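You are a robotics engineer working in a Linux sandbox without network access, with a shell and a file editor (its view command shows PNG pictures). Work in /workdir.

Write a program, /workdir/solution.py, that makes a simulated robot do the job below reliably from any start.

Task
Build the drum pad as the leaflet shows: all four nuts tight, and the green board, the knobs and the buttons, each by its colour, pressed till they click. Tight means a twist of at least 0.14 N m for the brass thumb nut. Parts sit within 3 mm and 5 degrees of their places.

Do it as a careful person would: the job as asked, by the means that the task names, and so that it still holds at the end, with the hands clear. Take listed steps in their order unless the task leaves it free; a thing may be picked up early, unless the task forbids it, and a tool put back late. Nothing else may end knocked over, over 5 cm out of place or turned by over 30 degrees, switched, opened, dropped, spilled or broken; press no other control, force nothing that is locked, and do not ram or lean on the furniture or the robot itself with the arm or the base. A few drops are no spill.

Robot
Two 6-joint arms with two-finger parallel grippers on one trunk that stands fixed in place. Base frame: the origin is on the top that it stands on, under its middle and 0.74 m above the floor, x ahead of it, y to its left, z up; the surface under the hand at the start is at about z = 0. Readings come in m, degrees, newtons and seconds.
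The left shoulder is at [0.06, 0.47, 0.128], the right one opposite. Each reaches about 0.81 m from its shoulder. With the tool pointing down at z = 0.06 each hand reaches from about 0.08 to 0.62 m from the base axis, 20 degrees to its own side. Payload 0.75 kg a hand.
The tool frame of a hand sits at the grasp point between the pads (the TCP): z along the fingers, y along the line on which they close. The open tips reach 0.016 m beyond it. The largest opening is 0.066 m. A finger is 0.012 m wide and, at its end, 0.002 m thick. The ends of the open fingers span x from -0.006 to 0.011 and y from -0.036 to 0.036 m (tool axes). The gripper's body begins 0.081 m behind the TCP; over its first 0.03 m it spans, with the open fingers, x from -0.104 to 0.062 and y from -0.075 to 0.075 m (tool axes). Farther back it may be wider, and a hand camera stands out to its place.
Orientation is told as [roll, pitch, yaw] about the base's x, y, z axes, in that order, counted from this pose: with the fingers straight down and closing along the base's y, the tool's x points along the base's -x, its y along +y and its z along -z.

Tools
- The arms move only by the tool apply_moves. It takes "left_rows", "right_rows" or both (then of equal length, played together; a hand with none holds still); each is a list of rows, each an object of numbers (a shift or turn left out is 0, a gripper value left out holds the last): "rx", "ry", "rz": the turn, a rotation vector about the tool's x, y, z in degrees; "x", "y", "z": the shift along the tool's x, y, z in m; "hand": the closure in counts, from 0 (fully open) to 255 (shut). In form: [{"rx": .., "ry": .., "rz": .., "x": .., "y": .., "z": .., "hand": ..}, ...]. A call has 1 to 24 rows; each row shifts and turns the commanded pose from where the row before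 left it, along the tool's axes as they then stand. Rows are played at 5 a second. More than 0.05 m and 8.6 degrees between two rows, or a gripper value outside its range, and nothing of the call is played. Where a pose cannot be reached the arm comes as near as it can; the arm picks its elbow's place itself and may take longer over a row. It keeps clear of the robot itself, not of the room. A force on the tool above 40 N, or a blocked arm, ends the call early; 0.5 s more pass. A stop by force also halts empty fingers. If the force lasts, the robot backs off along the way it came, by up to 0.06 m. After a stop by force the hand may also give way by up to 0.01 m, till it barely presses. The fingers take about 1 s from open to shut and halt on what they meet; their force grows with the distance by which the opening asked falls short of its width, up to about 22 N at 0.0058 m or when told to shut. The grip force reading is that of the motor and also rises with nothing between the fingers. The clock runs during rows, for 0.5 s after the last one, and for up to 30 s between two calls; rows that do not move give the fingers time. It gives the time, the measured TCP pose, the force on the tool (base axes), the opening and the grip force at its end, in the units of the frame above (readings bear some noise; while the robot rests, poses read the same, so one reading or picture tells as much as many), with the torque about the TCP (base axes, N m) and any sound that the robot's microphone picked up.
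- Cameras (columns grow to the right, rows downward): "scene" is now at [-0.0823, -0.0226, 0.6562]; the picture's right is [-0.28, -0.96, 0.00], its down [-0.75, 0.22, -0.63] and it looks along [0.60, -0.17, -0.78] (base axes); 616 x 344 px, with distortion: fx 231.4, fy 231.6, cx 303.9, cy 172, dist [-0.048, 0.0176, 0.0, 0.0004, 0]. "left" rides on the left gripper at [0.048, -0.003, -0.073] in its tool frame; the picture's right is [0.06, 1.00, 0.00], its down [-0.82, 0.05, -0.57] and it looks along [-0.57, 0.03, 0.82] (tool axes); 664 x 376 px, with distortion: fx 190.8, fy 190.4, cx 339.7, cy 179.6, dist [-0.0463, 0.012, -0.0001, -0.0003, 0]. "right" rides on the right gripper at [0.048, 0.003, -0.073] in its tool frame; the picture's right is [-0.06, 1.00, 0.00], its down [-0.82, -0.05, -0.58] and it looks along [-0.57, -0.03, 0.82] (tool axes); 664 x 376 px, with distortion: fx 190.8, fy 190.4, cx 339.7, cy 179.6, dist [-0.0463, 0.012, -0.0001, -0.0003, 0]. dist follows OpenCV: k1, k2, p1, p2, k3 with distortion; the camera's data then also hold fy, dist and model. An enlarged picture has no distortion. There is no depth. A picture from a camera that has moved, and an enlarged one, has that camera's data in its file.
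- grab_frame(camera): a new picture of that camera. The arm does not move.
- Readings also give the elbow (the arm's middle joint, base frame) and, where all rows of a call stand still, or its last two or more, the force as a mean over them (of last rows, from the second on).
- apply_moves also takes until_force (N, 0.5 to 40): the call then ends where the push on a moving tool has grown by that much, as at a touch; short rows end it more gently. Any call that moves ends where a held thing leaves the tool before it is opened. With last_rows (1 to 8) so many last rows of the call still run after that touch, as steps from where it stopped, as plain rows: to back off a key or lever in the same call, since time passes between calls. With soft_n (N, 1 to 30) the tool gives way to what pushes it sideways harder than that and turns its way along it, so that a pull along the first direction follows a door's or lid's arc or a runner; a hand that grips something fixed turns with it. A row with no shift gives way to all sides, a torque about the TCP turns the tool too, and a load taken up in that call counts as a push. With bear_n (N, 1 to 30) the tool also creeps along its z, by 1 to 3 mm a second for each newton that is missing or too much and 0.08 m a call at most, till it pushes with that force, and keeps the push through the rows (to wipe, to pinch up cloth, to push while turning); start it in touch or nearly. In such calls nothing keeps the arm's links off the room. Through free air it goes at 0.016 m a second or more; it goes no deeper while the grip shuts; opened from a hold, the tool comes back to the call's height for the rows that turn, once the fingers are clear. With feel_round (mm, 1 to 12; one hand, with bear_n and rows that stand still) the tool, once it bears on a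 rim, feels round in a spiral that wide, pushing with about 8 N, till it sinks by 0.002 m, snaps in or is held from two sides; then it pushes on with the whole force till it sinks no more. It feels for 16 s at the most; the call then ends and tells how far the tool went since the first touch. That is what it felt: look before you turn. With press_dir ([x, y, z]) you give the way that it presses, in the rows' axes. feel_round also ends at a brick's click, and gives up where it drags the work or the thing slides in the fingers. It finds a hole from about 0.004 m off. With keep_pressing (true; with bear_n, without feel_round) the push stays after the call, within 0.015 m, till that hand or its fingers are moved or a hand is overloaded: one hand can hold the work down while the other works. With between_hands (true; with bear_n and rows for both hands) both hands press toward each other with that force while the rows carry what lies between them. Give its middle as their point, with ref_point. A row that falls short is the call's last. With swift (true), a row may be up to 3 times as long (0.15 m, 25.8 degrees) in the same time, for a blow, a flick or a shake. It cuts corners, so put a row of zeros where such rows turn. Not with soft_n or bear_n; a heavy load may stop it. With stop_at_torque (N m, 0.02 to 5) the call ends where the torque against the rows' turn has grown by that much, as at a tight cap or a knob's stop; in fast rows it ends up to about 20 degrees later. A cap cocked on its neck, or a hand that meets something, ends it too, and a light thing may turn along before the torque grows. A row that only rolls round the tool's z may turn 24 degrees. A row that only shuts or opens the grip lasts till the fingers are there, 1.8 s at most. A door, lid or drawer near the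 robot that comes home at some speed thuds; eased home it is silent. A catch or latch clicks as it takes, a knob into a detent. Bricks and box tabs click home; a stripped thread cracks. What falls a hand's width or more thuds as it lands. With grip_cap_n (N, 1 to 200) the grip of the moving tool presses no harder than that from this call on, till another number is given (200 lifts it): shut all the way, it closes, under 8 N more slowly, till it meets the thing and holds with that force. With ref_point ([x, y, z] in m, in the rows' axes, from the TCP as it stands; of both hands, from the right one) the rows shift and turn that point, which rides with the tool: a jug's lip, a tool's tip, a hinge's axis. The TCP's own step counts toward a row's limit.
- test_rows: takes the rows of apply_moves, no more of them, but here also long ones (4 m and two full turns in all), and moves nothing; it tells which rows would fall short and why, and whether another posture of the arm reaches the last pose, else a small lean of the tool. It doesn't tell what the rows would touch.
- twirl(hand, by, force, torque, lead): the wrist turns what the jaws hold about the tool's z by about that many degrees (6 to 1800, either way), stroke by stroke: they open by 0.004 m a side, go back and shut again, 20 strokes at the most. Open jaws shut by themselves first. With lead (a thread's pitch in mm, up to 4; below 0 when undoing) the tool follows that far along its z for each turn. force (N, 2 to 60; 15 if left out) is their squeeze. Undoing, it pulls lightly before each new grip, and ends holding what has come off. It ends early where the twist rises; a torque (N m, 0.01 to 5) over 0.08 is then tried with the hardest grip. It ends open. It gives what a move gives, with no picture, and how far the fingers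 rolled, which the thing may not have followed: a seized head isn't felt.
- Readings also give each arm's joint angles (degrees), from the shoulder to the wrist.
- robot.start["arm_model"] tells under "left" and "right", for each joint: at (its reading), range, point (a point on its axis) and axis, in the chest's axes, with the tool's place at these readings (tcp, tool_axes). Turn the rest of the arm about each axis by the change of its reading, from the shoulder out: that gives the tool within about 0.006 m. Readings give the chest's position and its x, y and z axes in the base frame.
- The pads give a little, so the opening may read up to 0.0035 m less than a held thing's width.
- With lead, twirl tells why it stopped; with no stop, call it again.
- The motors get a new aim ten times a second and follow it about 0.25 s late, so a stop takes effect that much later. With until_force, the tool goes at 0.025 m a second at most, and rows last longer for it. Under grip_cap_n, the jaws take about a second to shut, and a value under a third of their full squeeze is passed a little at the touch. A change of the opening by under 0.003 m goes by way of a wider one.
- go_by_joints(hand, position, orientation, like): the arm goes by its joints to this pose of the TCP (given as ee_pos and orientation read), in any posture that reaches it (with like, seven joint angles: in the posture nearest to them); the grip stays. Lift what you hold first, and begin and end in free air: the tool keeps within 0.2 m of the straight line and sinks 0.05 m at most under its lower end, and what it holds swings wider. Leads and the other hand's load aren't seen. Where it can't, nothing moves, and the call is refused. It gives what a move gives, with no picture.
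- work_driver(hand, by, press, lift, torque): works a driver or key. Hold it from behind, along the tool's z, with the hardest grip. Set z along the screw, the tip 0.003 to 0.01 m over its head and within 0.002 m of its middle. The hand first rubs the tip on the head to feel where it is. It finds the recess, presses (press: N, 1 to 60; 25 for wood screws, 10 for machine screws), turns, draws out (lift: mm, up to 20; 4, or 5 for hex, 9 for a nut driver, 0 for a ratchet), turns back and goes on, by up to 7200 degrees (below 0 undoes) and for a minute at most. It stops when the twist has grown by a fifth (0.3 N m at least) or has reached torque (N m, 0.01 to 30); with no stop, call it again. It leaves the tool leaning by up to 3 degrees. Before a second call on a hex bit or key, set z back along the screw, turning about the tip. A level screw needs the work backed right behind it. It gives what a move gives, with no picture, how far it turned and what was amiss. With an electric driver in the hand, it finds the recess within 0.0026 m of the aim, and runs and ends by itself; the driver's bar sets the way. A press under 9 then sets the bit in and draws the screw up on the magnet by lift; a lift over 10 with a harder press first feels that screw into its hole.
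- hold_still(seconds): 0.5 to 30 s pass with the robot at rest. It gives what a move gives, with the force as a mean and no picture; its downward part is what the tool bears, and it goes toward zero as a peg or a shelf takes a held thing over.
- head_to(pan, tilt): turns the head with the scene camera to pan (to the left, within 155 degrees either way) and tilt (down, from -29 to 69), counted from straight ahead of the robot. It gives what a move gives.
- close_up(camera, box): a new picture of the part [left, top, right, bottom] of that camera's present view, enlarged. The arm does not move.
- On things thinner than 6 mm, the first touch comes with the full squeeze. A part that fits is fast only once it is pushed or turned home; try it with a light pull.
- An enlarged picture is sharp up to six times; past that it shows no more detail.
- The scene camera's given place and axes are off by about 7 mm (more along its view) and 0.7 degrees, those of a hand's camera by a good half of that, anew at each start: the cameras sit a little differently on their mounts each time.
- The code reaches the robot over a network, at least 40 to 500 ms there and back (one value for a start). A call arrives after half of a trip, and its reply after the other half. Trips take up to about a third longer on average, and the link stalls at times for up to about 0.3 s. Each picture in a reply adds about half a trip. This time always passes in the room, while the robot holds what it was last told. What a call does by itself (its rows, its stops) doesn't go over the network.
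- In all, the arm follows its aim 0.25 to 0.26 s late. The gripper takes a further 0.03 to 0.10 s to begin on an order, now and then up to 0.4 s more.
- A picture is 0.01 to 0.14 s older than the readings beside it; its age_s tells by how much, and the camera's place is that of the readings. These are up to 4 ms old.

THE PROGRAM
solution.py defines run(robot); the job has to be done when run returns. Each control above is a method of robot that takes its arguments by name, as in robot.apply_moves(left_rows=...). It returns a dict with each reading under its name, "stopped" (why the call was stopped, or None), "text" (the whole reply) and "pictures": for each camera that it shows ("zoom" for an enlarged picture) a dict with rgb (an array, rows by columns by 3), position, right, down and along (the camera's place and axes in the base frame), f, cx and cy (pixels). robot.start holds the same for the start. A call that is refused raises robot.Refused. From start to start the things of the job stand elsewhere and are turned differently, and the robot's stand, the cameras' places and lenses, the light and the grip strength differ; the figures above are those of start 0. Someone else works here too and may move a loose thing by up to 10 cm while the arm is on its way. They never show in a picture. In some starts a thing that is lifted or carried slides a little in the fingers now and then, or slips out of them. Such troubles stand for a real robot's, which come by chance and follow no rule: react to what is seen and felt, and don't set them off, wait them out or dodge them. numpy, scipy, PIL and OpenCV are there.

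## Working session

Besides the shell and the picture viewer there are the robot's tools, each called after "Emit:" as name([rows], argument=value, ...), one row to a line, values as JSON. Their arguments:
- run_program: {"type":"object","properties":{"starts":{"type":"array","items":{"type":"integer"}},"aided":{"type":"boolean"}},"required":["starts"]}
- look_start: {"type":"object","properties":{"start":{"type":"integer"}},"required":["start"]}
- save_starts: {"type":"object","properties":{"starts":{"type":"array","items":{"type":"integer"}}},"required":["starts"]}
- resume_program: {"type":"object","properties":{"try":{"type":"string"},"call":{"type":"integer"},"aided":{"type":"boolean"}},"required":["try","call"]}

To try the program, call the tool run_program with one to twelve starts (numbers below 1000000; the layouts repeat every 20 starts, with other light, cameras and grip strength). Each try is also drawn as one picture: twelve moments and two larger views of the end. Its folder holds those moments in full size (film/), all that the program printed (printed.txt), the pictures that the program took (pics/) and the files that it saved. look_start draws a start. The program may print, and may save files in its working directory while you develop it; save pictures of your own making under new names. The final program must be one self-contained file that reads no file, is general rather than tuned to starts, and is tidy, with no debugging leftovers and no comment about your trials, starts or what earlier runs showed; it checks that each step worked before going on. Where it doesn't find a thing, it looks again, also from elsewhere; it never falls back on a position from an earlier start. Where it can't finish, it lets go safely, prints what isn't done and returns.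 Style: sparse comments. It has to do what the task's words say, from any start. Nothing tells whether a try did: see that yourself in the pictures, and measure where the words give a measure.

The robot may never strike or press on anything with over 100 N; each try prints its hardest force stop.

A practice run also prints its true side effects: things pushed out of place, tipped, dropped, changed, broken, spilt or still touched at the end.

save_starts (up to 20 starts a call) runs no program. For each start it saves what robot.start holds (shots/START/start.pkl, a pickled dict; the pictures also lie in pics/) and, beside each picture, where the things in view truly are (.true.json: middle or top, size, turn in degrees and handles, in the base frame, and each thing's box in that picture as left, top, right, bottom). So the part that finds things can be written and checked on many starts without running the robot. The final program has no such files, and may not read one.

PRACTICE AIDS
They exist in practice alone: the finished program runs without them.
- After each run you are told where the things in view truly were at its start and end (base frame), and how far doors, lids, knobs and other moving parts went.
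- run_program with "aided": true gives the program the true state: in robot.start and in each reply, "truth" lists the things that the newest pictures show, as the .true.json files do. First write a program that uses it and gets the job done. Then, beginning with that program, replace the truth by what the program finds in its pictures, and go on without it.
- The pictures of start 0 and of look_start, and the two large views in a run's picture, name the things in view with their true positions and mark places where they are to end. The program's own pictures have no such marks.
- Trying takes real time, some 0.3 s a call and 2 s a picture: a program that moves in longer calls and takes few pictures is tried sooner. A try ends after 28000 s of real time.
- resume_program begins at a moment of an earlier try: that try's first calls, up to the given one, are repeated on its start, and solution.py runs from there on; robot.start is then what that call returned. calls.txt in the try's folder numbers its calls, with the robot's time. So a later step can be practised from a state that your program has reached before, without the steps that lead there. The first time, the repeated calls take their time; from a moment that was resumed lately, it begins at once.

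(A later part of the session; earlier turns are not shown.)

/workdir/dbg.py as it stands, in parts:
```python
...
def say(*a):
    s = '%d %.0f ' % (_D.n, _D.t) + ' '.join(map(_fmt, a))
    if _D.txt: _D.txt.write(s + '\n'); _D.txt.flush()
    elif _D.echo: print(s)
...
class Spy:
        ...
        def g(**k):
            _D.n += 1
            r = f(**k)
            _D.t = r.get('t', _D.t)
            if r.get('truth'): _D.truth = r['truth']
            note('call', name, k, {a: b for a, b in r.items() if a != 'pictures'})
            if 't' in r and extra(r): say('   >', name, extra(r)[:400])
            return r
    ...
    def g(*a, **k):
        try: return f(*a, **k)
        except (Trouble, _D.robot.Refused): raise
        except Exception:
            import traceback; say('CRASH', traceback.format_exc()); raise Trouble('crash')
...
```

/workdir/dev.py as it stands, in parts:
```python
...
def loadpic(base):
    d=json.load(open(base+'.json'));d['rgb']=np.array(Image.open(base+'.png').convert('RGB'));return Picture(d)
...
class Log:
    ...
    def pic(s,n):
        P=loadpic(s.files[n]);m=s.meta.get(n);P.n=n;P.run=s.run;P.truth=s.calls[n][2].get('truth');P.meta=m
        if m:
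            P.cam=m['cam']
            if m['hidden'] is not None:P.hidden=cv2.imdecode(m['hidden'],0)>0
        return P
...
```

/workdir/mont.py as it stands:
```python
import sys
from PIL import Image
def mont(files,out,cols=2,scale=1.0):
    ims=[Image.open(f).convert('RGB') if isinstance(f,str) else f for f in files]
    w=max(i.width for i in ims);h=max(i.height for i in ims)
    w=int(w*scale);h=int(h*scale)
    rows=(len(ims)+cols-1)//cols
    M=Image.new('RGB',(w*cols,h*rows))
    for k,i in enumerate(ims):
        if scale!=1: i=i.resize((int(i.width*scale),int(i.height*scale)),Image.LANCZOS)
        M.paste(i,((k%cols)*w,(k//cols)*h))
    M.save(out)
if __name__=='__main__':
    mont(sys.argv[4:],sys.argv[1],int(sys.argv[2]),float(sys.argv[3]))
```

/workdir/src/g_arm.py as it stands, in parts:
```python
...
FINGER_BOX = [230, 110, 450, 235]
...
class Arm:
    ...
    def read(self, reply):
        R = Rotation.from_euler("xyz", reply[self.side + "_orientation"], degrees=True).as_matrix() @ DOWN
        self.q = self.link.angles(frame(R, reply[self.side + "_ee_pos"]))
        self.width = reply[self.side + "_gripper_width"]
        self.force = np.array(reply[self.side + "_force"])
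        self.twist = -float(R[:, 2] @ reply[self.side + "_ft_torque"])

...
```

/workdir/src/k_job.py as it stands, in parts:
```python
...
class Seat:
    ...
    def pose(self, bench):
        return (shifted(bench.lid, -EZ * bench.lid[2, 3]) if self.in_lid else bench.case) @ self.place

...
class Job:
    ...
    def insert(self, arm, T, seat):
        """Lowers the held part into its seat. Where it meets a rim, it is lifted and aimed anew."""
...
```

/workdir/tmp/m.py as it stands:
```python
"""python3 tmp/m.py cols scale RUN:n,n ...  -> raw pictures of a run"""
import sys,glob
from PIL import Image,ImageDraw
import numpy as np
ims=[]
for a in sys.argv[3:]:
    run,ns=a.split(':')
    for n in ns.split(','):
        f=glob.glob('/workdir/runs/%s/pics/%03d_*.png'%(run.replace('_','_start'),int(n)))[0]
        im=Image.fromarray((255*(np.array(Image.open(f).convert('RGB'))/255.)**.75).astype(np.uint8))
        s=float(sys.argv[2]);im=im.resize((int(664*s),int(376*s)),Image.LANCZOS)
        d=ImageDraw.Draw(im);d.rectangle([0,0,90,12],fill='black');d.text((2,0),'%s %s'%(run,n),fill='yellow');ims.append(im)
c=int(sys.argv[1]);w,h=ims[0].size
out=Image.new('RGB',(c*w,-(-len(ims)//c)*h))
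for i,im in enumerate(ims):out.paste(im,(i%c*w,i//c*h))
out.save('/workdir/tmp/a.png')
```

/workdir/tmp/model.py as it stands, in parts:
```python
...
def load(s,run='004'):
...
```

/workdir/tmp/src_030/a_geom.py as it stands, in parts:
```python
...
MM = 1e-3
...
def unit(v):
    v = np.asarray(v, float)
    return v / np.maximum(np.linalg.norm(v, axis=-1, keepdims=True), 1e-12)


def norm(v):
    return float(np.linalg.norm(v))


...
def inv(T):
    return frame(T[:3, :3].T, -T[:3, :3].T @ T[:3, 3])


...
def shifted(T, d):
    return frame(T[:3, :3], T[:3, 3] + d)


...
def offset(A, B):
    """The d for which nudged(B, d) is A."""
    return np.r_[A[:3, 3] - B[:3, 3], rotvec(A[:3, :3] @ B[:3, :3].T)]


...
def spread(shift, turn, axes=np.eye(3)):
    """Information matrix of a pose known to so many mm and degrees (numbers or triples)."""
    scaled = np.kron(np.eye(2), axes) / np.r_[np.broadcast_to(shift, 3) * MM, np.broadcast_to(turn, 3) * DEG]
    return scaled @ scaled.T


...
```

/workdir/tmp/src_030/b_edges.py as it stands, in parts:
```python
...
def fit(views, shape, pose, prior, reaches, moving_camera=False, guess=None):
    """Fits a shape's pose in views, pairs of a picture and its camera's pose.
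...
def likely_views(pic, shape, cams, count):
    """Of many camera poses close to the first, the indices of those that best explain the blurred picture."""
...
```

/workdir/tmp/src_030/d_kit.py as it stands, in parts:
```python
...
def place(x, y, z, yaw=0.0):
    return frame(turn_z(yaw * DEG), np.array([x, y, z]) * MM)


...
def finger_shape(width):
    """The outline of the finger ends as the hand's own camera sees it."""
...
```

```bash
cd /workdir; cat src/i_find.py src/j_plan.py
```

```text
# ---------------------------------------------------------------- finding parts in pictures

LIKELY, CERTAIN = 0.39, 0.55


def edge_field(pic):
    """At each pixel the direction of the edge there, as a doubled angle, fading out where it is faint."""
    gx, gy = slopes(pic.lab)
    field = np.dstack([(gx * gx - gy * gy).sum(2), 2 * (gx * gy).sum(2)])
    field *= (~pic.hidden / (np.linalg.norm(field, axis=2) + 6.0))[..., None]
    return cv2.GaussianBlur(field, (0, 0), 0.8)


def best_shift(pic, field, shape, T, reach):
    """How well a shape matches within reach pixels of pose T, and the pose at which it does."""
    _, uv, normal, _, _, weight = traced(pic, shape, inv(pic.cam) @ T)
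    corner = np.clip(uv.round().astype(int) - reach, 0, pic.w - 2 * reach - 1)
    windows = np.lib.stride_tricks.sliding_window_view(field, (2 * reach + 1,) * 2, (0, 1))[corner[:, 1], corner[:, 0]]
    doubled = np.stack([normal[:, 0] ** 2 - normal[:, 1] ** 2, 2 * normal[:, 0] * normal[:, 1]], 1)
    match = np.tensordot(np.float32(doubled * weight[:, None]), windows, 2) / (weight.sum() + 12)
    v, u = np.unravel_index(match.argmax(), match.shape)
    return match[v, u], shifted(T, pic.cam[:3, :2] @ [u - reach, v - reach] * norm(T[:3, 3] - pic.cam[:3, 3]) / pic.f[0])


def silhouette(pic, hulls):
    mask = np.zeros((pic.h, pic.w), np.uint8)
    for hull in hulls:
        cv2.fillConvexPoly(mask, cv2.convexHull(np.int32(pic.pixels(hull).round())), 1)
    return mask > 0


def refine(pic, kind, pose, prior, blocks=()):
    """Fits a part near a pose, first by its colour's edges and then by any."""
    views, centre, cover = [(pic, pic.cam)], frame(None, kind.middle), Edges(blocks=blocks).at(inv(pose))
    rough = fit(views, (kind.shape + cover).at(inv(centre)), pose @ centre, prior, [4, 3, 2.5])
    found = fit(views, (kind.plain + cover).at(inv(centre)), pose @ centre, prior, [2, 1.5, 1.5], guess=rough.pose)
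    return Part(kind, found.pose @ inv(centre), found.share * found.count / (found.count + 10))


def patch_of(pic, kind, point, slack, blocks, detail=1.0, decoys=()):
    """The part of a picture round a place where a part may be, less the decoys and the blocks in front."""
    patch = pic.patch(point, kind.radius + slack + 6 * kind.grain, kind.grain / detail)
    eye = patch.cam[:3, 3]
    for masks, depth in (([b for b in blocks if b[0][2, 3] + b[1][-1] > point[2]], 1), (decoys, 2)):
        sightline = np.linspace(eye, eye + depth * (point - eye), 40 * depth)
        masks = [b for b in masks if distance([b], sightline).min() < kind.radius + slack + 0.01]
        if masks:
            X = apply(patch.cam, patch.rays(np.dstack(np.mgrid[:patch.h, :patch.w][::-1])) * depth * norm(point - eye))
            patch.hidden |= ndimage.binary_dilation(behind(masks, X.reshape(-1, 3), eye).reshape(patch.h, patch.w))
    return patch


def at_height(eye, point, z):
    return eye + (point - eye) * (eye[2] - z) / (eye[2] - point[2])


def perches(kind, point, eye, bench):
    """The places where a part may be that is seen toward a point."""
    levels = np.array([30, 42, CASE_TOP] if bench.lid is None else [49, 58]) * MM if kind is bench.strayed else []
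    places = [at_height(eye, point, level + kind.middle[2]) for level in levels]
    places = [point] + [there for there in places if bench.over_case(there, 0.5 * kind.radius)]
    return [there for there in places if not behind(bench.walls, there[None] + 0.015 * EZ, eye)[0]]


def locate(pic, kind, point, slack, bench, known=None):
    """The part of this kind that best explains the picture within slack of a point.

    A known part is sought more thoroughly, and is more readily taken to lie as it did.
    A strayed part may lie at any tilt, and on the case at any height.
    """
    strayed = kind is bench.strayed
    perched = strayed and bench.over_case(point, 0.5 * kind.radius)
    decoys = [] if known else bench.decoys + bench.part_blocks(bench.loose())
    patch = patch_of(pic, kind, point, slack, bench.walls + (bench.part_blocks([known]) if known else []), decoys=decoys)
    field, eye, reach, tries = edge_field(patch), patch.cam[:3, 3], int(slack / kind.grain), []
    slants = (20,) * (strayed or kind is BOARD) if kind.folds else (25, 50, 130, 155) * (strayed or bool(known))
    for tilt in kind.rests + slants:
        poses = [kind.at(R, point if perched else at_height(eye, point, bench.level(point) + kind.height(R))) for R in kind.attitudes(tilt)]
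        tries += sorted((best_shift(patch, field, kind.shape, T, reach) for T in poses), key=lambda t: -t[0])[:2]
    if known:
        tries.append(best_shift(patch, field, kind.shape, known.pose, reach))
    best = max(match for match, _ in tries)
    if best < 0.25:
        return Part(kind, tries[0][1])

    def fitted(poses):
        return [judged(patch, field, refine(patch, kind, T, spread((10, 10, 8 if known or kind.folds else 2), 15))) for T in poses]

    def credit(part):
        same = bool(known and known.examined and angle_between(part.pose[:3, 2], known.pose[:3, 2]) < 20 * DEG)
        side_on = kind is KNOB and abs(unit(part.middle - eye) @ part.pose[:3, 2]) < 0.3
        unrest = min(12, *abs(part.tilt / DEG - np.array(kind.rests)))
        return part.merit + same * (0.04 + 0.15 * side_on) + 0.01 * np.cos(part.tilt) - 0.003 * unrest

    parts = fitted(T for match, T in tries if match > 0.65 * best)
    for _ in range(2 if known else strayed):
        pose = max(parts, key=credit).pose
        parts += fitted(best_shift(patch, field, kind.shape, T, 4)[1] for T in kind.tipped(pose, 14 * DEG) + [pose])
    first = max(parts, key=credit)
    second = max((p for p in parts if angle_between(p.pose[:3, 2], first.pose[:3, 2]) > 40 * DEG), key=credit, default=None)
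    if known and second and credit(second) > credit(first) - 0.12:
        parts = [first, second]
        closer = np.array([rested(pic, part, bench).merit for part in parts])
        for part, lack in zip(parts, closer.max() - closer):
            part.merit -= lack
    for p in parts: p.credit = credit(p)  #dbg
    max(parts, key=credit).__dict__.update(patch=patch, match=best, rivals=parts)  #dbg
    return max(parts, key=credit)


def judged(patch, field, part):
    """Rates a fitted part by the directions of the picture's edges as well, and by its colour."""
    kind = part.kind
    inside = silhouette(patch, [apply(part.pose, hull) for hull in kind.hulls])
    shown = inside & ~patch.hidden
    coloured = kind.colour(to_lab(patch.rgb)[shown]).sum() / max(shown.sum(), 0.6 * inside.sum(), 1)
    part.merit = (part.merit + best_shift(patch, field, kind.shape, part.pose, 0)[0]) / 2 * min(coloured / kind.coloured, 1)
    return part


def rested(pic, part, bench):
    """Refits a part in more detail, as lying still on the bench if it nearly does."""
    kind, R = part.kind, part.pose[:3, :3]
    slant = min(np.array(kind.rests) * DEG - part.tilt, key=abs)
    lies = abs(slant) < (3 if kind.folds else 11) * DEG
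    pose = kind.at(rot(unit(np.cross(EZ, R[:, 2])) * slant * lies) @ R, part.middle)
    steps = np.linspace(-2.5 if bench.over_case(part.middle, 0) else -9, 5, 71)[:, None] * MM * unit(part.middle - pic.cam[:3, 3])
    gaps = np.abs(distance(bench.floors, apply(pose, kind.corners) + steps[:, None]).min(1))
    touches = gaps.min() < 0.2 * MM
    prior = spread((3, 3, pic.height_doubt / MM if touches else 3), (0.5, 0.5, 5) if lies and not kind.folds else 5)
    patch = patch_of(pic, kind, part.middle, 0.004, bench.walls, 1.7)
    return judged(patch, edge_field(patch), refine(patch, kind, shifted(pose, steps[gaps.argmin()] * touches), prior))


def near_pose(pic, kind, poses, prior, blocks=(), slack=0.006):
    """The part as found within slack of one of these poses."""
    patch = patch_of(pic, kind, apply(poses[0], kind.middle), slack, [])
    field = edge_field(patch)
    tries = [best_shift(patch, field, kind.shape + Edges(blocks=blocks).at(inv(T)), T, int(slack / kind.grain)) for T in poses]
    rough = max((refine(patch, kind, T, prior, blocks) for T in poses[:1] + [T for _, T in tries]), key=lambda part: part.merit)
    fine = refine(patch_of(pic, kind, rough.middle, 0.004, [], 1.7), kind, rough.pose, prior, blocks)
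    return Part(kind, fine.pose, rough.merit)


class TopView:
    """Pictures laid together on a level grid at the height of the parts."""

    def __init__(self, pics, centre, radius):
        self.pics, self.grain = pics, 1.8 * MM
        n = int(radius / self.grain)
        self.grid = centre + np.dstack([*np.mgrid[-n:n + 1, -n:n + 1], np.zeros((2 * n + 1,) * 2)]) * self.grain
        self.lab, self.source = np.zeros(self.grid.shape, np.float32), np.zeros(self.grid.shape[:2], int)
        best = np.full(self.source.shape, -np.inf)
        for k, pic in enumerate(pics):
            uv = pic.pixels(self.grid)
            margin = np.minimum(uv, [pic.w, pic.h] - uv).min(2)
            better = margin > best
            self.lab[better], self.source[better], best[better] = sample(pic.lab, uv)[better], k, margin[better]

    def spots(self, kind, tone, radius):
        """Places of a kind's colour that stand out from nearly all sides, the clearest first, each with its picture."""
        size = radius * MM / self.grain
        skip = int(size / 6) + 1
        lab, size = self.lab[::skip, ::skip], size / skip
        like = np.float32(kind.colour(lab))
        value = np.float32(lab @ unit(tone)) if tone else 50 * like
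        outer = cv2.GaussianBlur(value, (0, 0), size / 4)
        around = [np.roll(outer, np.int32(np.round(1.8 * size * heading(a)[:2])), (0, 1)) for a in np.arange(8) * 45 * DEG]
        lead = cv2.GaussianBlur(value, (0, 0), size / 2) - np.sort(around, 0)[-3:].mean(0)
        lead *= cv2.GaussianBlur(like, (0, 0), size / 2 + 1) > 0.06
        peaks = np.argwhere((lead == ndimage.maximum_filter(lead, int(2 * size) + 5)) & (lead > 2.5))
        for i, j in peaks[np.argsort(-lead[tuple(peaks.T)])] * skip:
            if self.pics[self.source[i, j]].sees(self.grid[i, j]):
                yield self.pics[self.source[i, j]], self.grid[i, j]

    def clutter(self, bench):
        """Points that cover whatever large thing lies on the bare bench, at a guess of its height."""
        bare = (np.abs(self.grid[..., :2]) > np.add(MAT_HALF, 12) * MM).any(2)
        odd = bare & (np.linalg.norm(self.lab[..., 1:] - np.median(self.lab[bare][:, 1:], 0), axis=2) > 13)
        depth = (ndimage.distance_transform_edt(ndimage.binary_closing(odd, iterations=3)) * self.grain)[::8, ::8]
        points = self.grid[::8, ::8] * [1, 1, 0] + EZ * np.minimum(depth + 0.015, 0.06)[..., None]
        points = points[depth > 0.02]
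        return points[~behind(bench.walls, points * [1, 1, 0] + 0.01 * EZ, self.pics[0].cam[:3, 3])]


def search(pics, kinds, centre, radius, bench, patience=5):
    """The loose parts of these kinds that the pictures show round a place."""
    view, fixed, found = TopView(pics, centre, radius), [part for part in bench.parts if part not in bench.loose()], []
    for kind in kinds:
        wanted, tried = kind.count - sum(part.kind is kind for part in fixed), []
        taken = [b for part in fixed + [p for p in found if p.merit > CERTAIN] for b in part.blocks()]
        spots = [[(pic, point, perches(kind, point, pic.cam[:3, 3], bench)) for pic, point in islice(view.spots(kind, *cue), 40)]
                 for cue in kind.cues]
        rows = [[spot for spot in row if spot[2] and distance(taken, np.array(spot[2])).min() > 0.004 and bench.in_reach(spot[1])]
                [:wanted + patience] for row in spots]
        for pic, point, places in filter(None, chain(*zip_longest(*rows))):
            certain = [part for part in found if part.kind is kind and part.merit > CERTAIN]
            if len(certain) >= wanted:
                break
            if all(norm((point - other)[:2]) > 0.5 * kind.radius for other in tried + [part.middle for part in certain]):
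                tried.append(point)
                part = max((locate(pic, kind, there, 0.45 * kind.radius + 0.008, bench) for there in places), key=lambda p: p.merit)
                misses = sum(blank.kind is kind and blank.overlaps(part) for blank in bench.blanks)
                if part.merit > LIKELY + 0.15 * misses and not any(part.overlaps(other) for other in certain + fixed):
                    found.append(part)
    kept = []
    for part in sorted(found, key=lambda p: -p.merit):
        if sum(other.kind is part.kind for other in kept + fixed) < part.kind.count and not any(part.overlaps(other) for other in kept):
            kept.append(part)
    return kept


# ---------------------------------------------------------------- choosing grips

PAD = np.array([3, 0, 12]) * MM
HOVER, DETOUR = 0.045, 8
SET_DOWN_LEANS = np.arange(-33, 46, 3) * DEG


def cheapest(options, further):
    """The best of some pairs of a cost and a choice, where a further cost is dear to work out."""
    best = (np.inf, None)
    for cost, choice in sorted(options, key=lambda option: option[0]):
        if cost >= best[0]:
            break
        best = min(best, (cost + further(choice), choice), key=lambda option: option[0])
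    return best


def raised(T, height):
    """A tool pose drawn back upward, but only along the faces of its fingers."""
    return shifted(T, unit(EZ - T[:3, 1] * T[2, 1]) * height)


def strain(arm, T, hover):
    """The cost of a pose for the arm's joints."""
    q, above = arm.solve(T), arm.solve(raised(T, hover))
    leeway = min(arm.leeway(q), arm.leeway(above)) / DEG
    if leeway < 1 or abs(q[4]) < 9 * DEG or norm(q - above) > 40 * DEG:
        return np.inf
    q, cramped = np.abs(q) / DEG, max(0, 0.25 - norm((T[:3, 3] - arm.shoulder)[:2]))
    return max(0, 20 - leeway) / 10 + (q[3] / 50) ** 2 + max(0, 30 - q[4]) / 10 + (q[5] / 110) ** 2 + cramped / 0.03


def crowding(T, width, bench, part):
    """The cost of how near the open hand comes to other things on its way down to a pose."""
    points, berth = hand_points(width)
    X = np.array([apply(raised(T, height), points) for height in (0, 0.012, 0.03)])
    blocks = [b for b in bench.walls + bench.part_blocks([part]) if b is not bench.floors[-1]]
    room = (distance(within(blocks, X, 0.02), X) - berth).min() / MM
    if room < 0 or (distance(bench.floors, X[0]) - berth).min() < 0:
        return np.inf
    apart = bench.clutter[:, None] - X[0][berth > 0.002]
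    sunk = apart[..., 2][np.linalg.norm(apart[..., :2], axis=2) < 0.025].max(initial=-0.01) / MM + 10
    return max(0, 7 - room) ** 2 / 12 + sunk / 8


def grip_pose(point, turn, lean):
    """The tool's pose in a part's frame."""
    return frame(turn_z(turn) @ turn_y(np.pi - lean), point) @ frame(None, -PAD)


def way_in(arm, part, in_hand, width, seat):
    """The cost and the tool pose with which an arm best brings a held part to its seat."""
    poses = [shifted(pose, EZ * seat.drop) @ inv(in_hand) for pose in seat.poses(arm.bench)]
    return cheapest([(strain(arm, T, seat.entry + 0.018), T) for T in poses], lambda T: crowding(T, width + 0.009, arm.bench, part))


def falls_to(kind, in_hand, lean):
    """The lean of the tool that matches how a held part comes to rest, when it is let go at this lean."""
    while True:
        leans = lean + np.array([0, -3, 3]) * DEG
        k = np.argmin([kind.height(turn_y(np.pi - a) @ in_hand[:3, :3]) for a in leans])
        if k == 0:
            return lean
        lean = leans[k]


def righting(kind, in_hand):
    """The cost and the tool's lean with which a held part is set down most nearly upright, and its tilt then."""
    options = [(np.inf, 0, 0)]
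    for lean in SET_DOWN_LEANS:
        low, high = (falls_to(kind, in_hand, lean + d * DEG) for d in (-12, 12))
        if abs(low - high) < 7 * DEG and abs(low - lean) < 31 * DEG:
            tilt = angle_between(turn_y(np.pi - low) @ in_hand[:3, 2], EZ)
            options.append((5 * tilt + ((low - lean) / (12 * DEG)) ** 2 + ((lean - 6 * DEG) / (36 * DEG)) ** 4, lean, tilt))
    return min(options)


class Grip:
    def __init__(self, arm, pose, width, spare, key):
        self.arm, self.pose, self.width, self.opening, self.key = arm, pose, width, width + spare, key


def balking(grip):
    """The cost of fingers near the robot's stand, which the arm shuns by its own, skewed reckoning."""
    arm, (points, berth) = grip.arm, hand_points(grip.opening)
    room = distance(arm.bench.stand.blocks, apply(arm.link.pose(arm.solve(grip.pose)), points[berth < 0.002])).min() / MM
    return max(0, 14 - room) ** 2 / 12


def grips(arm, part):
    """The ways for an arm to take a part, each with its cost for the joints and the hold."""
    for k, (width, turn, point) in enumerate(part.kind.grips):
        if turn is None:
            downhill = inv(part.pose)[:3, :3] @ (heading(arm.bearing(part.middle)) if part.tilt % np.pi < 0.1 else EZ)
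            turns = np.arctan2(downhill[1], downhill[0]) + np.arange(18) * 20 * DEG
        else:
            turns = np.array([turn, turn + 180]) * DEG
        tips = np.array([(x, s * (width / 2 + 0.006), 0.016) for x in (-0.002, 0.0095) for s in (1, -1)])
        points, berth = hand_points(width)
        for lean in range(-180, 180, 5):
            for a in turns:
                T = part.pose @ grip_pose(point, a, lean * DEG)
                if T[2, 2] > -0.68 or abs(T[2, 1]) > 0.5:
                    continue
                cost = strain(arm, T, HOVER) + 2 * k + (T[2, 1] / 0.35) ** 2 + ((-T[2, 0] - 0.15) / 0.55) ** 4
                if cost < np.inf:
                    lift = max(0, 1.5 * MM + max(arm.bench.level(tip) - tip[2] for tip in apply(T, tips)))
                    if lift < 0.005 and distance(part.blocks(), apply(T, points[berth > 0.002])).min() > 0.008:
                        for spare, extra in ((0.012, 0), (0.006, 2)):
                            yield cost + extra + 200 * lift, Grip(arm, raised(T, lift), width, spare, (arm, k, lean, a * bool(part.kind.folds)))


def best_grip(arms, part, seat):
    """The grip that brings a part to its seat at least cost, if need be by setting it down on the way."""
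    bench, onward = arms[0].bench, {}

    def further(grip):
        if grip.key not in onward:
            arm, k, lean, turn = grip.key
            in_hand = inv(grip_pose(part.kind.grips[k][2], turn, lean * DEG))
            cost, _, tilt = righting(part.kind, in_hand)
            staged = cost + DETOUR * (1 if tilt < max(part.tilt - 20 * DEG, 10 * DEG) else 4)
            direct = way_in(arm, part, in_hand, grip.width, seat)[0] if -30 <= lean <= 40 else np.inf
            x, y, z = (apply(in_hand, part.kind.corners) - PAD).T
            overhangs = ((np.abs(x) < 0.011) & (np.abs(np.abs(y) - grip.width / 2 - 0.008) < 0.004) & (z < 0.003)).any()
            onward[grip.key] = np.inf if overhangs else min(staged, direct + ((lean - 13) / 20) ** 2)
        if onward[grip.key] == np.inf or distance(bench.walls, apply(grip.pose, hand_points(grip.width - 0.003)[0])).min() < 0:
            return np.inf
        return onward[grip.key] + crowding(grip.pose, grip.opening, bench, part) + balking(grip)

    options = []
    for arm in arms:
        now = arm.pose
        there = norm(now[:3, 3] - part.middle) < 0.09
        for cost, grip in grips(arm, part):
            swing = norm(offset(grip.pose, now)[3:]) / (20 * DEG) if there else 1
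            options.append((cost + min(swing, 1) + arm.parked, grip))
    cost, grip = cheapest(options, further)
    say("grip", part.kind.name, cost, grip and (grip.key[0].side, *grip.key[1:], round(onward[grip.key], 1), round(grip.opening - grip.width, 3)), grip and grip.arm.solve(grip.pose) / DEG)  #dbg
    return grip


def way_down(arm, part, taker):
    """The tool pose for setting a held part on a free spot of the mat, from where taker can go on, or else back."""
    bench, kind = arm.bench, part.kind
    _, lean, tilt = righting(kind, part.in_hand)
    spots = np.array([(x, y, MAT_TOP) for x in range(-135, 140, 30) for y in range(-300, 301, 30)]) * MM
    room = distance(bench.walls + bench.floors[2:] + bench.part_blocks([part]), spots + 0.008 * EZ) - kind.radius
    far = sum(np.maximum(np.linalg.norm((spots - a.shoulder)[:, :2], axis=1) - 0.5, 0) for a in {arm, arm if tilt > 0.3 else taker})
    costs = 40 * far + 3 * np.linalg.norm(spots - part.middle, axis=1) + (np.maximum(0.05 - room, 0) / 0.02) ** 2
    options = []
    for k in [k for k in np.argsort(costs) if room[k] > 0.012][:25]:
        for turn in np.arange(-150, 151, 30) * DEG:
            T = arm.over(spots[k], lean, turn)
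            pose = T @ part.in_hand
            T = shifted(T, spots[k] + EZ * kind.height(pose[:3, :3]) - apply(pose, kind.middle))
            options.append((costs[k] + strain(arm, T, HOVER), (T, turn)))

    def further(choice):
        T, turn = choice
        cost = crowding(T, arm.width + 0.014, bench, part)
        if tilt < 0.3 or cost == np.inf:
            return cost
        again = [arm.over(apply(T, PAD), a * DEG, turn + np.pi * ((a > 0) == (lean > 0))) @ frame(None, -PAD) for a in (42, -30)]
        return cost + cheapest([(strain(arm, P, HOVER), P) for P in again], lambda P: crowding(P, arm.width + 0.014, bench, part))[0]

    cost, choice = cheapest(options, further)
    say("way down", cost, lean / DEG, tilt / DEG, choice and choice[0][:3, 3] / MM, choice and arm.solve(choice[0]) / DEG)  #dbg
    return choice[0] if choice else part.source @ inv(part.in_hand)
```

```bash
cd /workdir; cat src/k_job.py
```

```text
# ---------------------------------------------------------------- the job

class Seat:
    """Where a part belongs, in mm. It meets its guides at entry above there, is lowered to drop, and counts
    as in them when it is lower than within. A part that snaps in is pressed on its top.
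    """

    def __init__(self, kind, label, x, y, z, entry, drop, within, top=0, in_lid=False):
        self.kind, self.label, self.place, self.snaps, self.in_lid = kind, label, place(x, y, z), top > 0, in_lid
        self.entry, self.drop, self.within, self.top = entry * MM, drop * MM, within * MM, top * MM

    def pose(self, bench):
        return (shifted(bench.lid, -EZ * bench.lid[2, 3]) if self.in_lid else bench.case) @ self.place

    def poses(self, bench):
        n = self.kind.folds or 24
        return [self.pose(bench) @ frame(turn_z(2 * np.pi * k / n)) for k in range(n)]

    def inspect(self, pic, part, target, bench):
        """The part as a picture shows it near a target in this seat, and whether it sits well."""
        kind = part.kind
        tipped = [kind.at(rot(heading(a * DEG) * 0.004 / kind.radius) @ target[:3, :3], apply(target, kind.middle + 0.003 * EZ))
                  for a in (0, 90, 180, 270)]
        cover = [] if kind is PLATE else bench.walls + bench.part_blocks([part]) + battery_bay().at(bench.case).blocks
        level, askew = (near_pose(pic, kind, poses, spread(3, 4), cover) for poses in ([target], tipped))
        seen = askew if askew.merit > level.merit + 0.04 else level
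        d = offset(seen.pose, target)
        say("seated", level.merit, askew.merit, d / U6, versus(seen, pic))  #dbg
        most_tilt = 10 if self.snaps or kind is NUT else 1.5 if kind is PLATE else 6
        return seen, norm(d[:2]) < 0.0035 and d[2] < 0.8 * self.within + MM and seen.tilt < most_tilt * DEG


def side_name(y):
    return "left" if y > 0 else "right" if y < 0 else "middle"


BUTTON_KINDS = [YELLOW_BUTTON, GREEN_BUTTON, YELLOW_BUTTON, RED_BUTTON, BLUE_BUTTON, RED_BUTTON]
SEATS = [Seat(BOARD, "green board", 36, 0, 27.4, 10, 3, 7.5, top=14.2),
         Seat(SPEAKER, "loudspeaker", -29.85, 40, 20.6, 6, -1.5, 3),
         Seat(BATTERY, "battery", -29.85, -37.9, 20.6, 7, -1.5, 3.5),
         Seat(PLATE, "top plate", 0, 0, LID_LEVEL, 16, -2, 2),
         *(Seat(NUT, "%s %s nut" % ("back" if x > 0 else "front", side_name(y)), x, y, 62.5, 3.8, -2.5, 1.7) for x, y in STUDS[::-1]),
         *(Seat(kind, "%s %s" % (side_name(y), kind.name), x, y, 41.5, 16, 4, 10, top=28, in_lid=True)
           for kind, (x, y) in zip(BUTTON_KINDS, BUTTON_HOLES)),
         *(Seat(KNOB, side_name(y) + " knob", x, y, 60, 11, 3, 7.5, top=17) for x, y in SHAFTS)]
BOARD_SEAT = SEATS[0]
PECKS = [np.zeros(3)] * 2 + [heading(a * DEG) * r * MM for r, a in ((1.2, 0), (1.2, 180), (1.2, 90), (1.2, 270), (2.2, 45), (2.2, 225))]


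class Job:
    """filled tells which part is in which seat; clicked holds the seats whose parts were heard to snap in."""

    def __init__(self, robot):
        self.bench = Bench([Linkage(robot.start, side).shoulder for side in ("left", "right")])
        self.arms = [Arm(robot, side, self.bench) for side in ("left", "right")]
        self.head = Head(robot, self.bench)
        self.filled, self.clicked, self.done, self.detours = {}, set(), [], []
        self.mishaps = (Trouble, robot.Refused)

    def use(self, arm):
        for other in self.arms:
            if other is not arm:
                other.park()
        return arm

    def nearest_arm(self, point):
        return min(self.arms, key=lambda arm: norm(arm.shoulder - point))

    # Finding the parts.

    def prepare(self):
        if self.head.whole is None:
            self.use(None)
            self.head.find_kit()
            self.take_stock()
        for arm in self.arms:
            if not arm.calibrated:
                self.use(arm).calibrate()

    def record(self, pics, kinds, centre, radius, least=LIKELY, patience=5, but=()):
        """Records the loose parts in some pictures."""
        seen = search(pics, kinds, centre * [1, 1, 0] + 0.02 * EZ, radius, self.bench, patience)
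        seen = [part for part in seen if part.merit > least and not any(
            part.overlaps(old) for old in self.bench.loose() if old in but or old.kind is not part.kind and old.merit > part.merit)]
        say("note", *["%s %.2f %s %d," % (p.kind.name, p.merit, (p.middle / MM).round(), p.tilt / DEG) for p in seen if not any(p.kind is o.kind and p.overlaps(o) for o in self.bench.parts)])  #dbg
        self.bench.take_in(seen + list(but))

    def wanted(self):
        return [kind for kind in KINDS if any(seat.kind is kind and seat not in self.filled for seat in SEATS)]

    def take_stock(self):
        self.use(None)
        self.head.find_case()
        pics, centre = self.head.tiles(), apply(self.bench.base, (0.31, -0.03, 0.02))
        self.bench.clutter = TopView(pics, centre, 0.55).clutter(self.bench)
        self.record(pics, self.wanted(), centre, 0.52)

    def choose(self, seat):
        """A loose part for a seat. If none is known, the head and then the hands look for one."""
        kind, bench = seat.kind, self.bench
        if not bench.loose(kind):
            self.take_stock()
        if not bench.loose(kind):
            self.record([self.head.zoom(bench.case[:3, 3] + 0.05 * EZ, 0.11)], [kind], bench.case[:3, 3], 0.13, 0.45)
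        for x, y in ((0.11, -0.08), (0, -0.03), (0.1, -0.3), (-0.08, -0.36), (-0.22, -0.14), (0.11, 0.1), (-0.03, 0.3), (-0.22, 0.14)):
            spot = np.array([x, y, 0.02])
            arm = self.nearest_arm(spot)
            if not bench.loose(kind) and self.use(arm).view(spot, 0.1, -15):
                self.record([arm.look()], [kind], spot, 0.22)
        if not bench.loose(kind):
            bench.blanks.clear()
            raise Trouble("no %s was found" % kind.name)
        shoulder = self.nearest_arm(seat.place[:3, 3]).shoulder
        in_the_way = [part for part in bench.loose(kind) if bench.level(part.middle) > 0.015]
        return min(in_the_way or bench.loose(kind), key=lambda part: norm(part.middle - shoulder) + part.failures)

    def examine(self, arm, part):
        """Takes a close look at a part and at what lies round it. Tells whether it is there to be taken."""
        bench, kind = self.bench, part.kind
        whole = arm.look()
        pic = arm.zoom(part.middle, kind.radius + 0.018)
        seen = locate(pic, kind, part.middle, 0.016, bench, part)
        if seen.merit > (0.48 if kind.folds else LIKELY):
            part.pose, part.examined = rested(pic, seen, bench).pose, True
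            self.record([whole], [k for k in self.wanted() if k is not PLATE], part.middle, 0.075, CERTAIN, 0, [part])
            self.check_seats(pic, part)
        else:
            bench.discount(part)
            self.record([whole], [kind], part.middle, 0.16, 0.48)
        say("examine", kind.name, seen.merit, part.middle / MM, part.tilt / DEG, versus(part, pic), whole.sure)  #dbg
        return part in bench.loose()

    def check_seats(self, pic, part):
        """Notes it if a loose part has landed in a seat, be it the right one or one of another colour."""
        for seat in [seat for seat in SEATS if seat.kind.radius == part.kind.radius and seat not in self.filled]:
            target = max(seat.poses(self.bench), key=lambda T: T[:3, 0] @ part.pose[:3, 0])
            if norm((part.middle - target[:3, 3])[:2]) < 0.005:
                seen, sits = seat.inspect(pic, part, target, self.bench)
                if sits and seen.merit > 0.45:
                    part.pose = seen.pose
                    if seat.kind is part.kind:
                        self.book(seat, part, target)

    def book(self, seat, part, target):
        self.filled[seat], part.placed, part.pose = part, True, target
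        if part.kind is PLATE:
            self.bench.forget(part)
            self.bench.lid = target
            self.bench.arrange()
            self.use(None)
            self.head.find_case()

    # Picking up and setting down.

    def approach(self, part, seat):
        """Brings a hand over a part. Returns the grip, or None if there is nothing to take."""
        grip = best_grip(self.arms, part, seat) if part.examined or part.tilt < 15 * DEG else None
        for attempt in range(4):
            if grip:
                arm = self.use(grip.arm)
                arm.travel(raised(grip.pose, HOVER), min(grip.width + 0.03, WIDEST))
            else:
                arm = self.use(self.nearest_arm(part.middle))
                if attempt or not arm.view(part.middle):
                    break
            if not self.examine(arm, part):
                return None
            grip = best_grip(self.arms, part, seat)
            if grip and grip.arm is arm:
                d = offset(raised(grip.pose, HOVER), arm.pose)
                if norm(d[:3]) < 0.025 and norm(d[3:]) < 12 * DEG:
                    return grip
        self.bench.discount(part)
        raise Trouble("the %s can't be reached" % part.kind.name)

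    def grasp(self, grip, part):
        arm, T = grip.arm, grip.pose
        arm.slide(raised(T, 0.03), raised(T, 0.002), width=grip.opening, rest=2)
        arm.settle(T[:3, 3], within=0.8 * MM, tries=2)
        arm.set_opening(0)
        say("closed", arm.width / MM, offset(arm.pose, T) / U6)  #dbg
        if abs(arm.width + MM - grip.width) > 0.003:
            raise Trouble("the fingers missed the %s" % part.kind.name)
        meant, got = inv(T) @ part.pose, inv(arm.pose) @ part.pose
        part.in_hand, part.source, arm.held = nudged(meant, offset(got, meant) * [1, 0, 1, 0, 1, 0]), part.pose, part
        arm.slide(raised(arm.pose, 0.04))
        if arm.pose[2, 3] < T[2, 3] + 0.015:
            arm.let_go()
            raise Trouble("the %s doesn't come free" % part.kind.name)
        self.check_hold(arm)

    def check_hold(self, arm):
        """Measures how the part sits in the fingers. The picture tells its direction better than its distance."""
        part, kind, axes = arm.held, arm.held.kind, arm.pose[:3, :3]
        pic = arm.zoom(part.middle, kind.radius + 0.008)
        poses = [kind.at(rot(axes[:, 1] * a * DEG) @ part.pose[:3, :3], part.middle) for a in (0, -12, 12)]
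        firm = near_pose(pic, kind, poses[:1], spread((2, 0.7, 2), 2 if kind.folds else 0.7, axes), slack=0.008)
        swung = near_pose(pic, kind, poses, spread((2, 0.7, 2), (1.5, 8, 1.5), axes), slack=0.008)
        seen = swung if swung.merit > firm.merit + 0.05 else firm
        say("hold", firm.merit, swung.merit, offset(inv(arm.pose) @ seen.pose, part.in_hand) / U6, apply(inv(arm.pose) @ seen.pose, kind.grips[0][2]) / MM, arm.width / MM, versus(seen, pic))  #dbg
        shift, ray = seen.middle - part.middle, unit(seen.middle - pic.cam[:3, 3])
        if seen.merit < (0.18 if norm(shift) < 1.5 * MM else 0.3):
            raise Trouble("the %s sits badly in the fingers" % kind.name)
        doubt = np.diag([1, 1, 2]) * max(norm(np.cross(shift, ray)), 0.3 * MM) ** 2
        depth_doubt = np.outer(ray, ray) * ((0.4 if kind.folds else 1.5) * MM) ** 2
        part.pose = shifted(seen.pose, doubt @ np.linalg.solve(doubt + depth_doubt, shift) - shift)
        part.in_hand = inv(arm.pose) @ part.pose

    def set_down(self, arm, taker):
        part = arm.held
        T = way_down(arm, part, taker)
        arm.travel(raised(T, 0.035))
        arm.look()
        arm.slide(raised(T, 0.003), pace=0.008, rest=2)
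        arm.creep(apply(arm.pose, PAD) * [1, 1, 0] + EZ * (apply(T, PAD)[2] - 0.5 * MM), PAD, free=False)
        lean = -np.arcsin(T[2, 0])
        R = rot(T[:3, 1] * (lean - falls_to(part.kind, part.in_hand, lean))) @ part.pose[:3, :3]
        arm.let_go(0.014)
        part.pose = part.kind.at(R, part.middle)
        arm.slide(raised(arm.pose, HOVER))

    def bring(self, seat):
        """Takes a part to a seat. It is set down on the way if it has to be righted or to change hands."""
        part = None
        for _ in range(12 - self.detours.count(seat)):
            if part not in self.bench.loose():
                part = self.choose(seat)
            part.failures += 1
            grip = self.approach(part, seat)
            if grip:
                self.grasp(grip, part)
                cost, T = way_in(grip.arm, part, part.in_hand, grip.width, seat)
                say("way in", cost, T is not None and grip.arm.solve(T) / DEG)  #dbg
                if cost < DETOUR + 2:
                    self.insert(grip.arm, T, seat)
                else:
                    self.detours.append(seat)
                    self.set_down(grip.arm, self.nearest_arm(seat.place[:3, 3]))
            if seat in self.filled:
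                return
        raise Trouble("the %s couldn't be taken the right way up" % seat.kind.name)

    # Fitting a part.

    def aim(self, arm, seat, target, peck):
        """Holds the part just over its guides. Returns the goal for its foot as this arm reckons it."""
        part, over = arm.held, EZ * (seat.entry + 1.5 * MM)
        arm.look()
        self.check_hold(arm)
        arm.slide(shifted(target, over + peck + 0.003 * EZ) @ inv(part.in_hand), pace=0.006, rest=2)
        if seat.kind is PLATE:
            target = part.pose @ inv(self.head.find_plate(part.pose, arm.pose)) @ target
            arm.settle(target[:3, 3] + over + peck + 0.002 * EZ, part.in_hand[:3, 3], 0.6 * MM, 2)
            for _ in range(4):
                yaw = offset(target, part.pose)[5]
                if abs(yaw) > 0.12 * DEG:
                    arm.play([nudged(arm.command, np.r_[0, 0, 0, EZ * (yaw + np.sign(yaw) * 0.08 * DEG)])], rest=2)
        if part.tilt > 5 * DEG:
            raise Trouble("the %s can't be held level" % seat.kind.name)
        arm.settle(target[:3, 3] + over + peck, part.in_hand[:3, 3], 0.4 * MM)
        say("aimed", offset(part.pose, target) / U6, versus(part, arm.zoom(part.middle, part.kind.radius + 0.01)))  #dbg
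        return target[:3, 3] + peck

    def lower(self, arm, seat, goal):
        """Tells whether the held part has gone down into its guides."""
        part = arm.held
        for height in [*np.linspace(seat.entry + MM, seat.drop, 2 + int((seat.entry - seat.drop) / 0.0055))[1:], seat.drop - MM]:
            arm.creep(goal + EZ * height, part.in_hand[:3, 3], free=False)
            say("  at", (part.pose[:3, 3] - goal) / MM, height / MM, arm.force)  #dbg
            off = part.pose[:3, 3] - goal
            if height <= seat.drop and off[2] < seat.within:
                return norm(off[:2]) < 0.0027
            if off[2] > height + 0.0045:
                break
        return False

    def insert(self, arm, T, seat):
        """Lowers the held part into its seat. Where it meets a rim, it is lifted and aimed anew."""
        part = arm.held
        target, hover = shifted(T @ part.in_hand, -EZ * seat.drop), EZ * (seat.entry - seat.drop + 0.015)
        if seat.kind is NUT and part.middle[0] < -0.08 and target[0, 3] > 0:
            arm.travel(shifted(T, hover + [-0.15, 0.02 * np.sign(target[1, 3]), 0]))  # round the open holes
        arm.travel(shifted(T, hover))
        for peck in PECKS:
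            if self.lower(arm, seat, self.aim(arm, seat, target, peck)):
                break
            arm.slide(shifted(arm.pose, EZ * (target[2, 3] + seat.entry + 0.013 - part.pose[2, 3])), pace=0.006)
        else:
            raise Trouble("the %s doesn't go in" % seat.label)
        arm.let_go()
        arm.rise(0.035)
        seen, sits = seat.inspect(arm.zoom(part.middle, part.kind.radius + 0.012), part, target, self.bench)
        self.hear(seat)
        if not (seat in self.clicked or sits and seen.merit > 0.3):
            part.pose, part.examined = seen.pose if seen.merit > 0.5 else part.pose, False
            raise Trouble("the %s isn't in its place" % seat.label)
        self.book(seat, part, target)

    def hear(self, seat):
        """Books the sounds so far. A knob's shaft passes the push on, so there the board may pop out or snap in."""
        for sound in self.bench.sounds:
            if "snap" in sound and seat.snaps:
                self.clicked.add(BOARD_SEAT if seat.kind is KNOB and BOARD_SEAT not in self.clicked else seat)
            elif "pop" in sound:
                self.clicked.discard(seat if seat.in_lid else BOARD_SEAT)
        self.bench.sounds.clear()

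    def press_home(self, seat, top, on_shaft):
        """Presses with the shut fingertips till a part clicks. A shaft is a lever on the board, so it is
        pressed gently and by the arm on its own side."""
        options = []
        for arm in [self.arms[int(top[1] < 0)]] if on_shaft else self.arms:
            for lean in range(0, 31, 3):
                tip = np.array([3.5 + min(lean, 5), 0, 16]) * MM
                T = arm.over(top, lean * DEG) @ frame(None, -tip)
                options.append((strain(arm, T, 0.03) + (lean / (10 if on_shaft else 16)) ** 2 + arm.parked, (arm, T, tip)))
        _, choice = cheapest(options, lambda choice: crowding(choice[1], 0, self.bench, self.filled[seat]))
        if choice is None:
            raise Trouble("the %s can't be reached" % seat.label)
        arm, T, tip = choice
        self.use(arm).travel(shifted(T, EZ * 0.028), 0)
        arm.look()
        arm.slide(shifted(T, EZ * 0.007), pace=0.008, rest=2)
        arm.settle(top + EZ * 0.004, tip, 0.7 * MM if on_shaft else MM)
        arm.press(tip, top, *((6, 4 * MM) if on_shaft else (20, 9 * MM)))
        arm.rise(0.03)
        self.hear(seat)

    def screw(self, seat):
        arm = self.use(self.nearest_arm(seat.place[:3, 3]))
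        Wrench(arm, self.filled[seat]).tighten()
        self.use(None)
        self.head.find_case()

    def fill(self, seat):
        self.prepare()
        if seat not in self.filled:
            if seat.kind is KNOB and BOARD_SEAT not in self.clicked:
                self.press_home(BOARD_SEAT, apply(seat.pose(self.bench), EZ * 0.01), True)
            self.bring(seat)
        checkpoint(self, "placed " + seat.label)  #dbg
        if seat.snaps and {seat, BOARD_SEAT} - self.clicked:
            self.press_home(seat, apply(seat.pose(self.bench), EZ * seat.top), seat.kind is KNOB)
            if seat not in self.clicked or seat is SEATS[-1] and BOARD_SEAT not in self.clicked:
                raise Trouble("no click was heard")
        if seat.kind is NUT:
            self.screw(seat)

    def clear_hands(self):
        for arm in self.arms:
            if arm.held:
                arm.rise(0.025)
                self.set_down(arm, arm)
            elif not arm.parked:
                arm.let_go()
                arm.rise(0.04)
        self.use(None)

    def recover(self, seat):
        if seat not in self.filled:
            self.bench.strayed = seat.kind
        self.clear_hands()
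        if self.head.whole is not None:
            self.take_stock()

    def build(self):
        for seat in SEATS:
            for attempt in range(7):
                if seat not in self.done:
                    checkpoint(self, "%s %d" % (seat.label, attempt))  #dbg
                    try:
                        if attempt:
                            self.recover(seat)
                        self.fill(seat)
                        self.done.append(seat)
                    except self.mishaps as trouble:
                        say("TROUBLE", trouble)  #dbg
                        print("%s: %s" % (seat.label, trouble))
                    self.hear(seat)
            if seat not in self.done:
                return
        self.use(None)

    def left_to_do(self):
        return [seat.label for seat in SEATS if seat not in self.done or seat.snaps and seat not in self.clicked]


def run(robot):
    job = Job(robot)
    job = resumed(job, robot)  #dbg
    for step in (job.build, job.clear_hands):
        try:
            step()
        except job.mishaps as trouble:
            print("Stopped:", trouble)
    left = job.left_to_do()
    print("Not done: " + ", ".join(left) if left else "The drum pad is built.")
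```

```bash
cd /workdir; cat > tmp/f2.py <<'E'
import sys;sys.path.insert(0,'/workdir')
from dev import *
import re
out=[]
for d in sorted(glob.glob('/workdir/runs/0[2-3]*_start*')):
    if not os.path.exists(d+'/say.txt') or not os.path.exists(d+'/log.pkl'):continue
    run=os.path.basename(d)
    if 'fingers' not in open(d+'/say.txt').read():continue
    try:L=Log(run)
    except Exception as e:print(run,e);continue
    for n,c in L.calls.items():
        if c[0]=='close_up' and c[1].get('box')==FINGER_BOX and n in L.meta:
            try:p=L.pic(n)
            except Exception as e:print(run,n,'x');continue
            m=L.meta[n];p.hidden=None
            out.append((run,n,c[1]['camera'],L.files[n],m['mount'],m['width']))
print(len(out));pickle.dump(out,open('/workdir/tmp/fingerset.pkl','wb'))
E
time python3 tmp/f2.py | tail -5; df -h /workdir | tail -1
```

```text
203
/dev/vda        252G   21G   61G  26% /
real	0m17.930s
user	0m13.483s
sys	0m0.591s
```

```bash
cd /workdir; cat > tmp/f3.py <<'E'
import sys;sys.path.insert(0,'/workdir')
from dev import *
import time
S=pickle.load(open('/workdir/tmp/fingerset.pkl','rb'));rng=np.random.default_rng(1)
def old(pic,mount,w):
    shape, prior = finger_shape(w), spread(3.5, 0.25)
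    return max((fit([(pic, np.eye(4))], shape, mount, prior, [30, 24, 16, 10, 6, 4, 2, 2], True,
                         shifted(mount, np.array([x, y, 0]) * MM)) for x in (-4, 1, 6) for y in (-4, 0, 4)),key=lambda f: f.count)
def new(pic,mount,w):
    shape, prior = finger_shape(w), spread((3,3,5.5), 0.25,mount[:3,:3])
    return max((fit([(pic, np.eye(4))], shape, mount, prior, [30, 24, 16, 10, 6, 4, 2, 2], True,
                         mount@place(x,y,z)) for x in (-9,-3,3,9) for y in (-9,-3,3,9) for z in(-11,0,11)),key=lambda f: f.count)
def new2(pic,mount,w):
    shape, prior = finger_shape(w), spread((3,3,5.5), 0.25,mount[:3,:3])
    guesses=[mount]+[mount@place(*d) for d in rng.normal(0,(5,5,8),(8000,3))]
    return max((fit([(pic, np.eye(4))], shape, mount, prior, [24, 16, 10, 6, 4, 2, 2], True,guesses[i]) for i in likely_views(pic,shape,guesses,12)),key=lambda f: f.count)
seen=set();R=[]
for run,n,cam,f,mount,w in S:
    key=(run.split('_')[1],n)
    if key in seen:continue
    seen.add(key)
    p=loadpic(f);r=[];ts=[]
    for g in(old,new,new2):
        t=time.time();r.append(g(p,mount,w));ts.append(time.time()-t)
    d=[(inv(mount)@x.pose)[:3,3]/MM for x in r]
    R.append([x.share for x in r]+list(d[1]))
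    if min(x.share for x in r)<0.75 or norm(d[0]-d[1])>.6 or norm(d[2]-d[1])>.4:print(run,n,cam,np.array([x.share for x in r]),*d,np.array(ts))
R=np.array(R);print(len(R),R.mean(0),R.std(0),R.min(0),R.max(0))
E
time python3 tmp/f3.py
```

```text
021_start87 17 left [0.73 0.73 0.73] [-1.33  0.85 -0.02] [-1.32  0.85 -0.02] [-1.32  0.85 -0.02] [0.07 0.35 0.21]
024_start104 17 left [0.67 0.66 0.66] [ 2.01 -3.05  5.64] [ 2.   -3.02  5.66] [ 2.   -3.02  5.66] [0.07 0.32 0.22]
027_start141 17 left [0.56 0.58 0.57] [2.01 1.1  5.4 ] [1.08 0.23 8.21] [1.07 0.23 8.22] [0.07 0.37 0.24]
027_start154 17 left [0.7 0.7 0.7] [ 2.84  0.24 -2.69] [ 2.81  0.24 -2.69] [ 2.82  0.24 -2.69] [0.07 0.36 0.26]
034_start219 17 left [0.4  0.85 0.85] [ 3.17  2.79 -2.94] [6.36 1.2  9.05] [6.36 1.2  9.05] [0.07 0.33 0.21]
034_start219 19 left [0.5  0.87 0.87] [5.24 2.26 4.17] [6.33 1.29 9.05] [6.33 1.29 9.05] [0.07 0.33 0.23]
034_start219 21 left [0.43 0.76 0.76] [4.28 2.33 1.04] [6.37 1.3  8.99] [6.37 1.3  8.99] [0.07 0.33 0.21]
171 [ 0.89  0.89  0.89  0.42 -0.06 -0.52] [0.08 0.06 0.06 2.67 2.34 4.69] [  0.4    0.58   0.57  -6.36  -7.03 -11.12] [ 0.98  0.98  0.98  8.02  5.51 10.67]
real	1m46.841s
user	1m45.166s
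sys	0m0.619s
```

```bash
cd /workdir; cat > tmp/f4.py <<'E'
exec(open('/workdir/tmp/f3.py').read().split('seen=set()')[0])
bad=np.zeros(2);N=0
for run,n,cam,f,mount,w in S[::2]:
    p=loadpic(f);t=new(p,mount,w)
    d=unit(rng.normal(size=3))*rng.uniform(2.5,4)*np.array([2.5,2.5,4.7]);m=t.pose@place(*d)
    r=[g(p,m,w) for g in(new,new2)];e=np.array([norm(offset(x.pose,t.pose)[:3])/MM for x in r]);bad+=e>.8;N+=1
    if (e>.8).any():print(run,d,e,[round(x.share,2) for x in r],round(t.share,2))
print(N,bad)
E
time python3 tmp/f4.py; grep fingers runs/027_start141/say.txt; python3 tmp/m.py 2 0.8 027_141:17,19 024_104:17 027_154:17
```

```text
027_start141 [6.48 3.37 0.7 ] [0.1  2.31] [np.float64(0.58), np.float64(0.56)] 0.58
102 [0. 1.]
17 19 fingers left 0.56 [-3.9 2.2 3.8 -0.2 -0.1 0.2] [-0.6 1.1 -0.1 -0.0 0.0 0.0]
19 21 fingers left 0.76 [-4.9 1.4 6.5 -0.1 -0.1 -0.1] [-0.5 1.2 -0.2 -0.1 0.0 0.0]
30 42 fingers right 0.95 [-3.1 0.7 5.5 -0.1 -0.1 0.1] [-0.2 1.1 -0.3 -0.0 0.0 -0.0]
real	1m28.871s
user	1m27.990s
sys	0m0.402s
Traceback (most recent call last):
  File "/workdir/tmp/m.py", line 9, in <module>
    f=glob.glob('/workdir/runs/%s/pics/%03d_*.png'%(run.replace('_','_start'),int(n)))[0]
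      ~~~~~~~~~~~~~~~~~~~~~~~~~~~~~~~~~~~~~~~~~~~~~~~~~~~~~~~~~~~~~~~~~~~~~~~~~~~~~~~~^^^
IndexError: list index out of range
```

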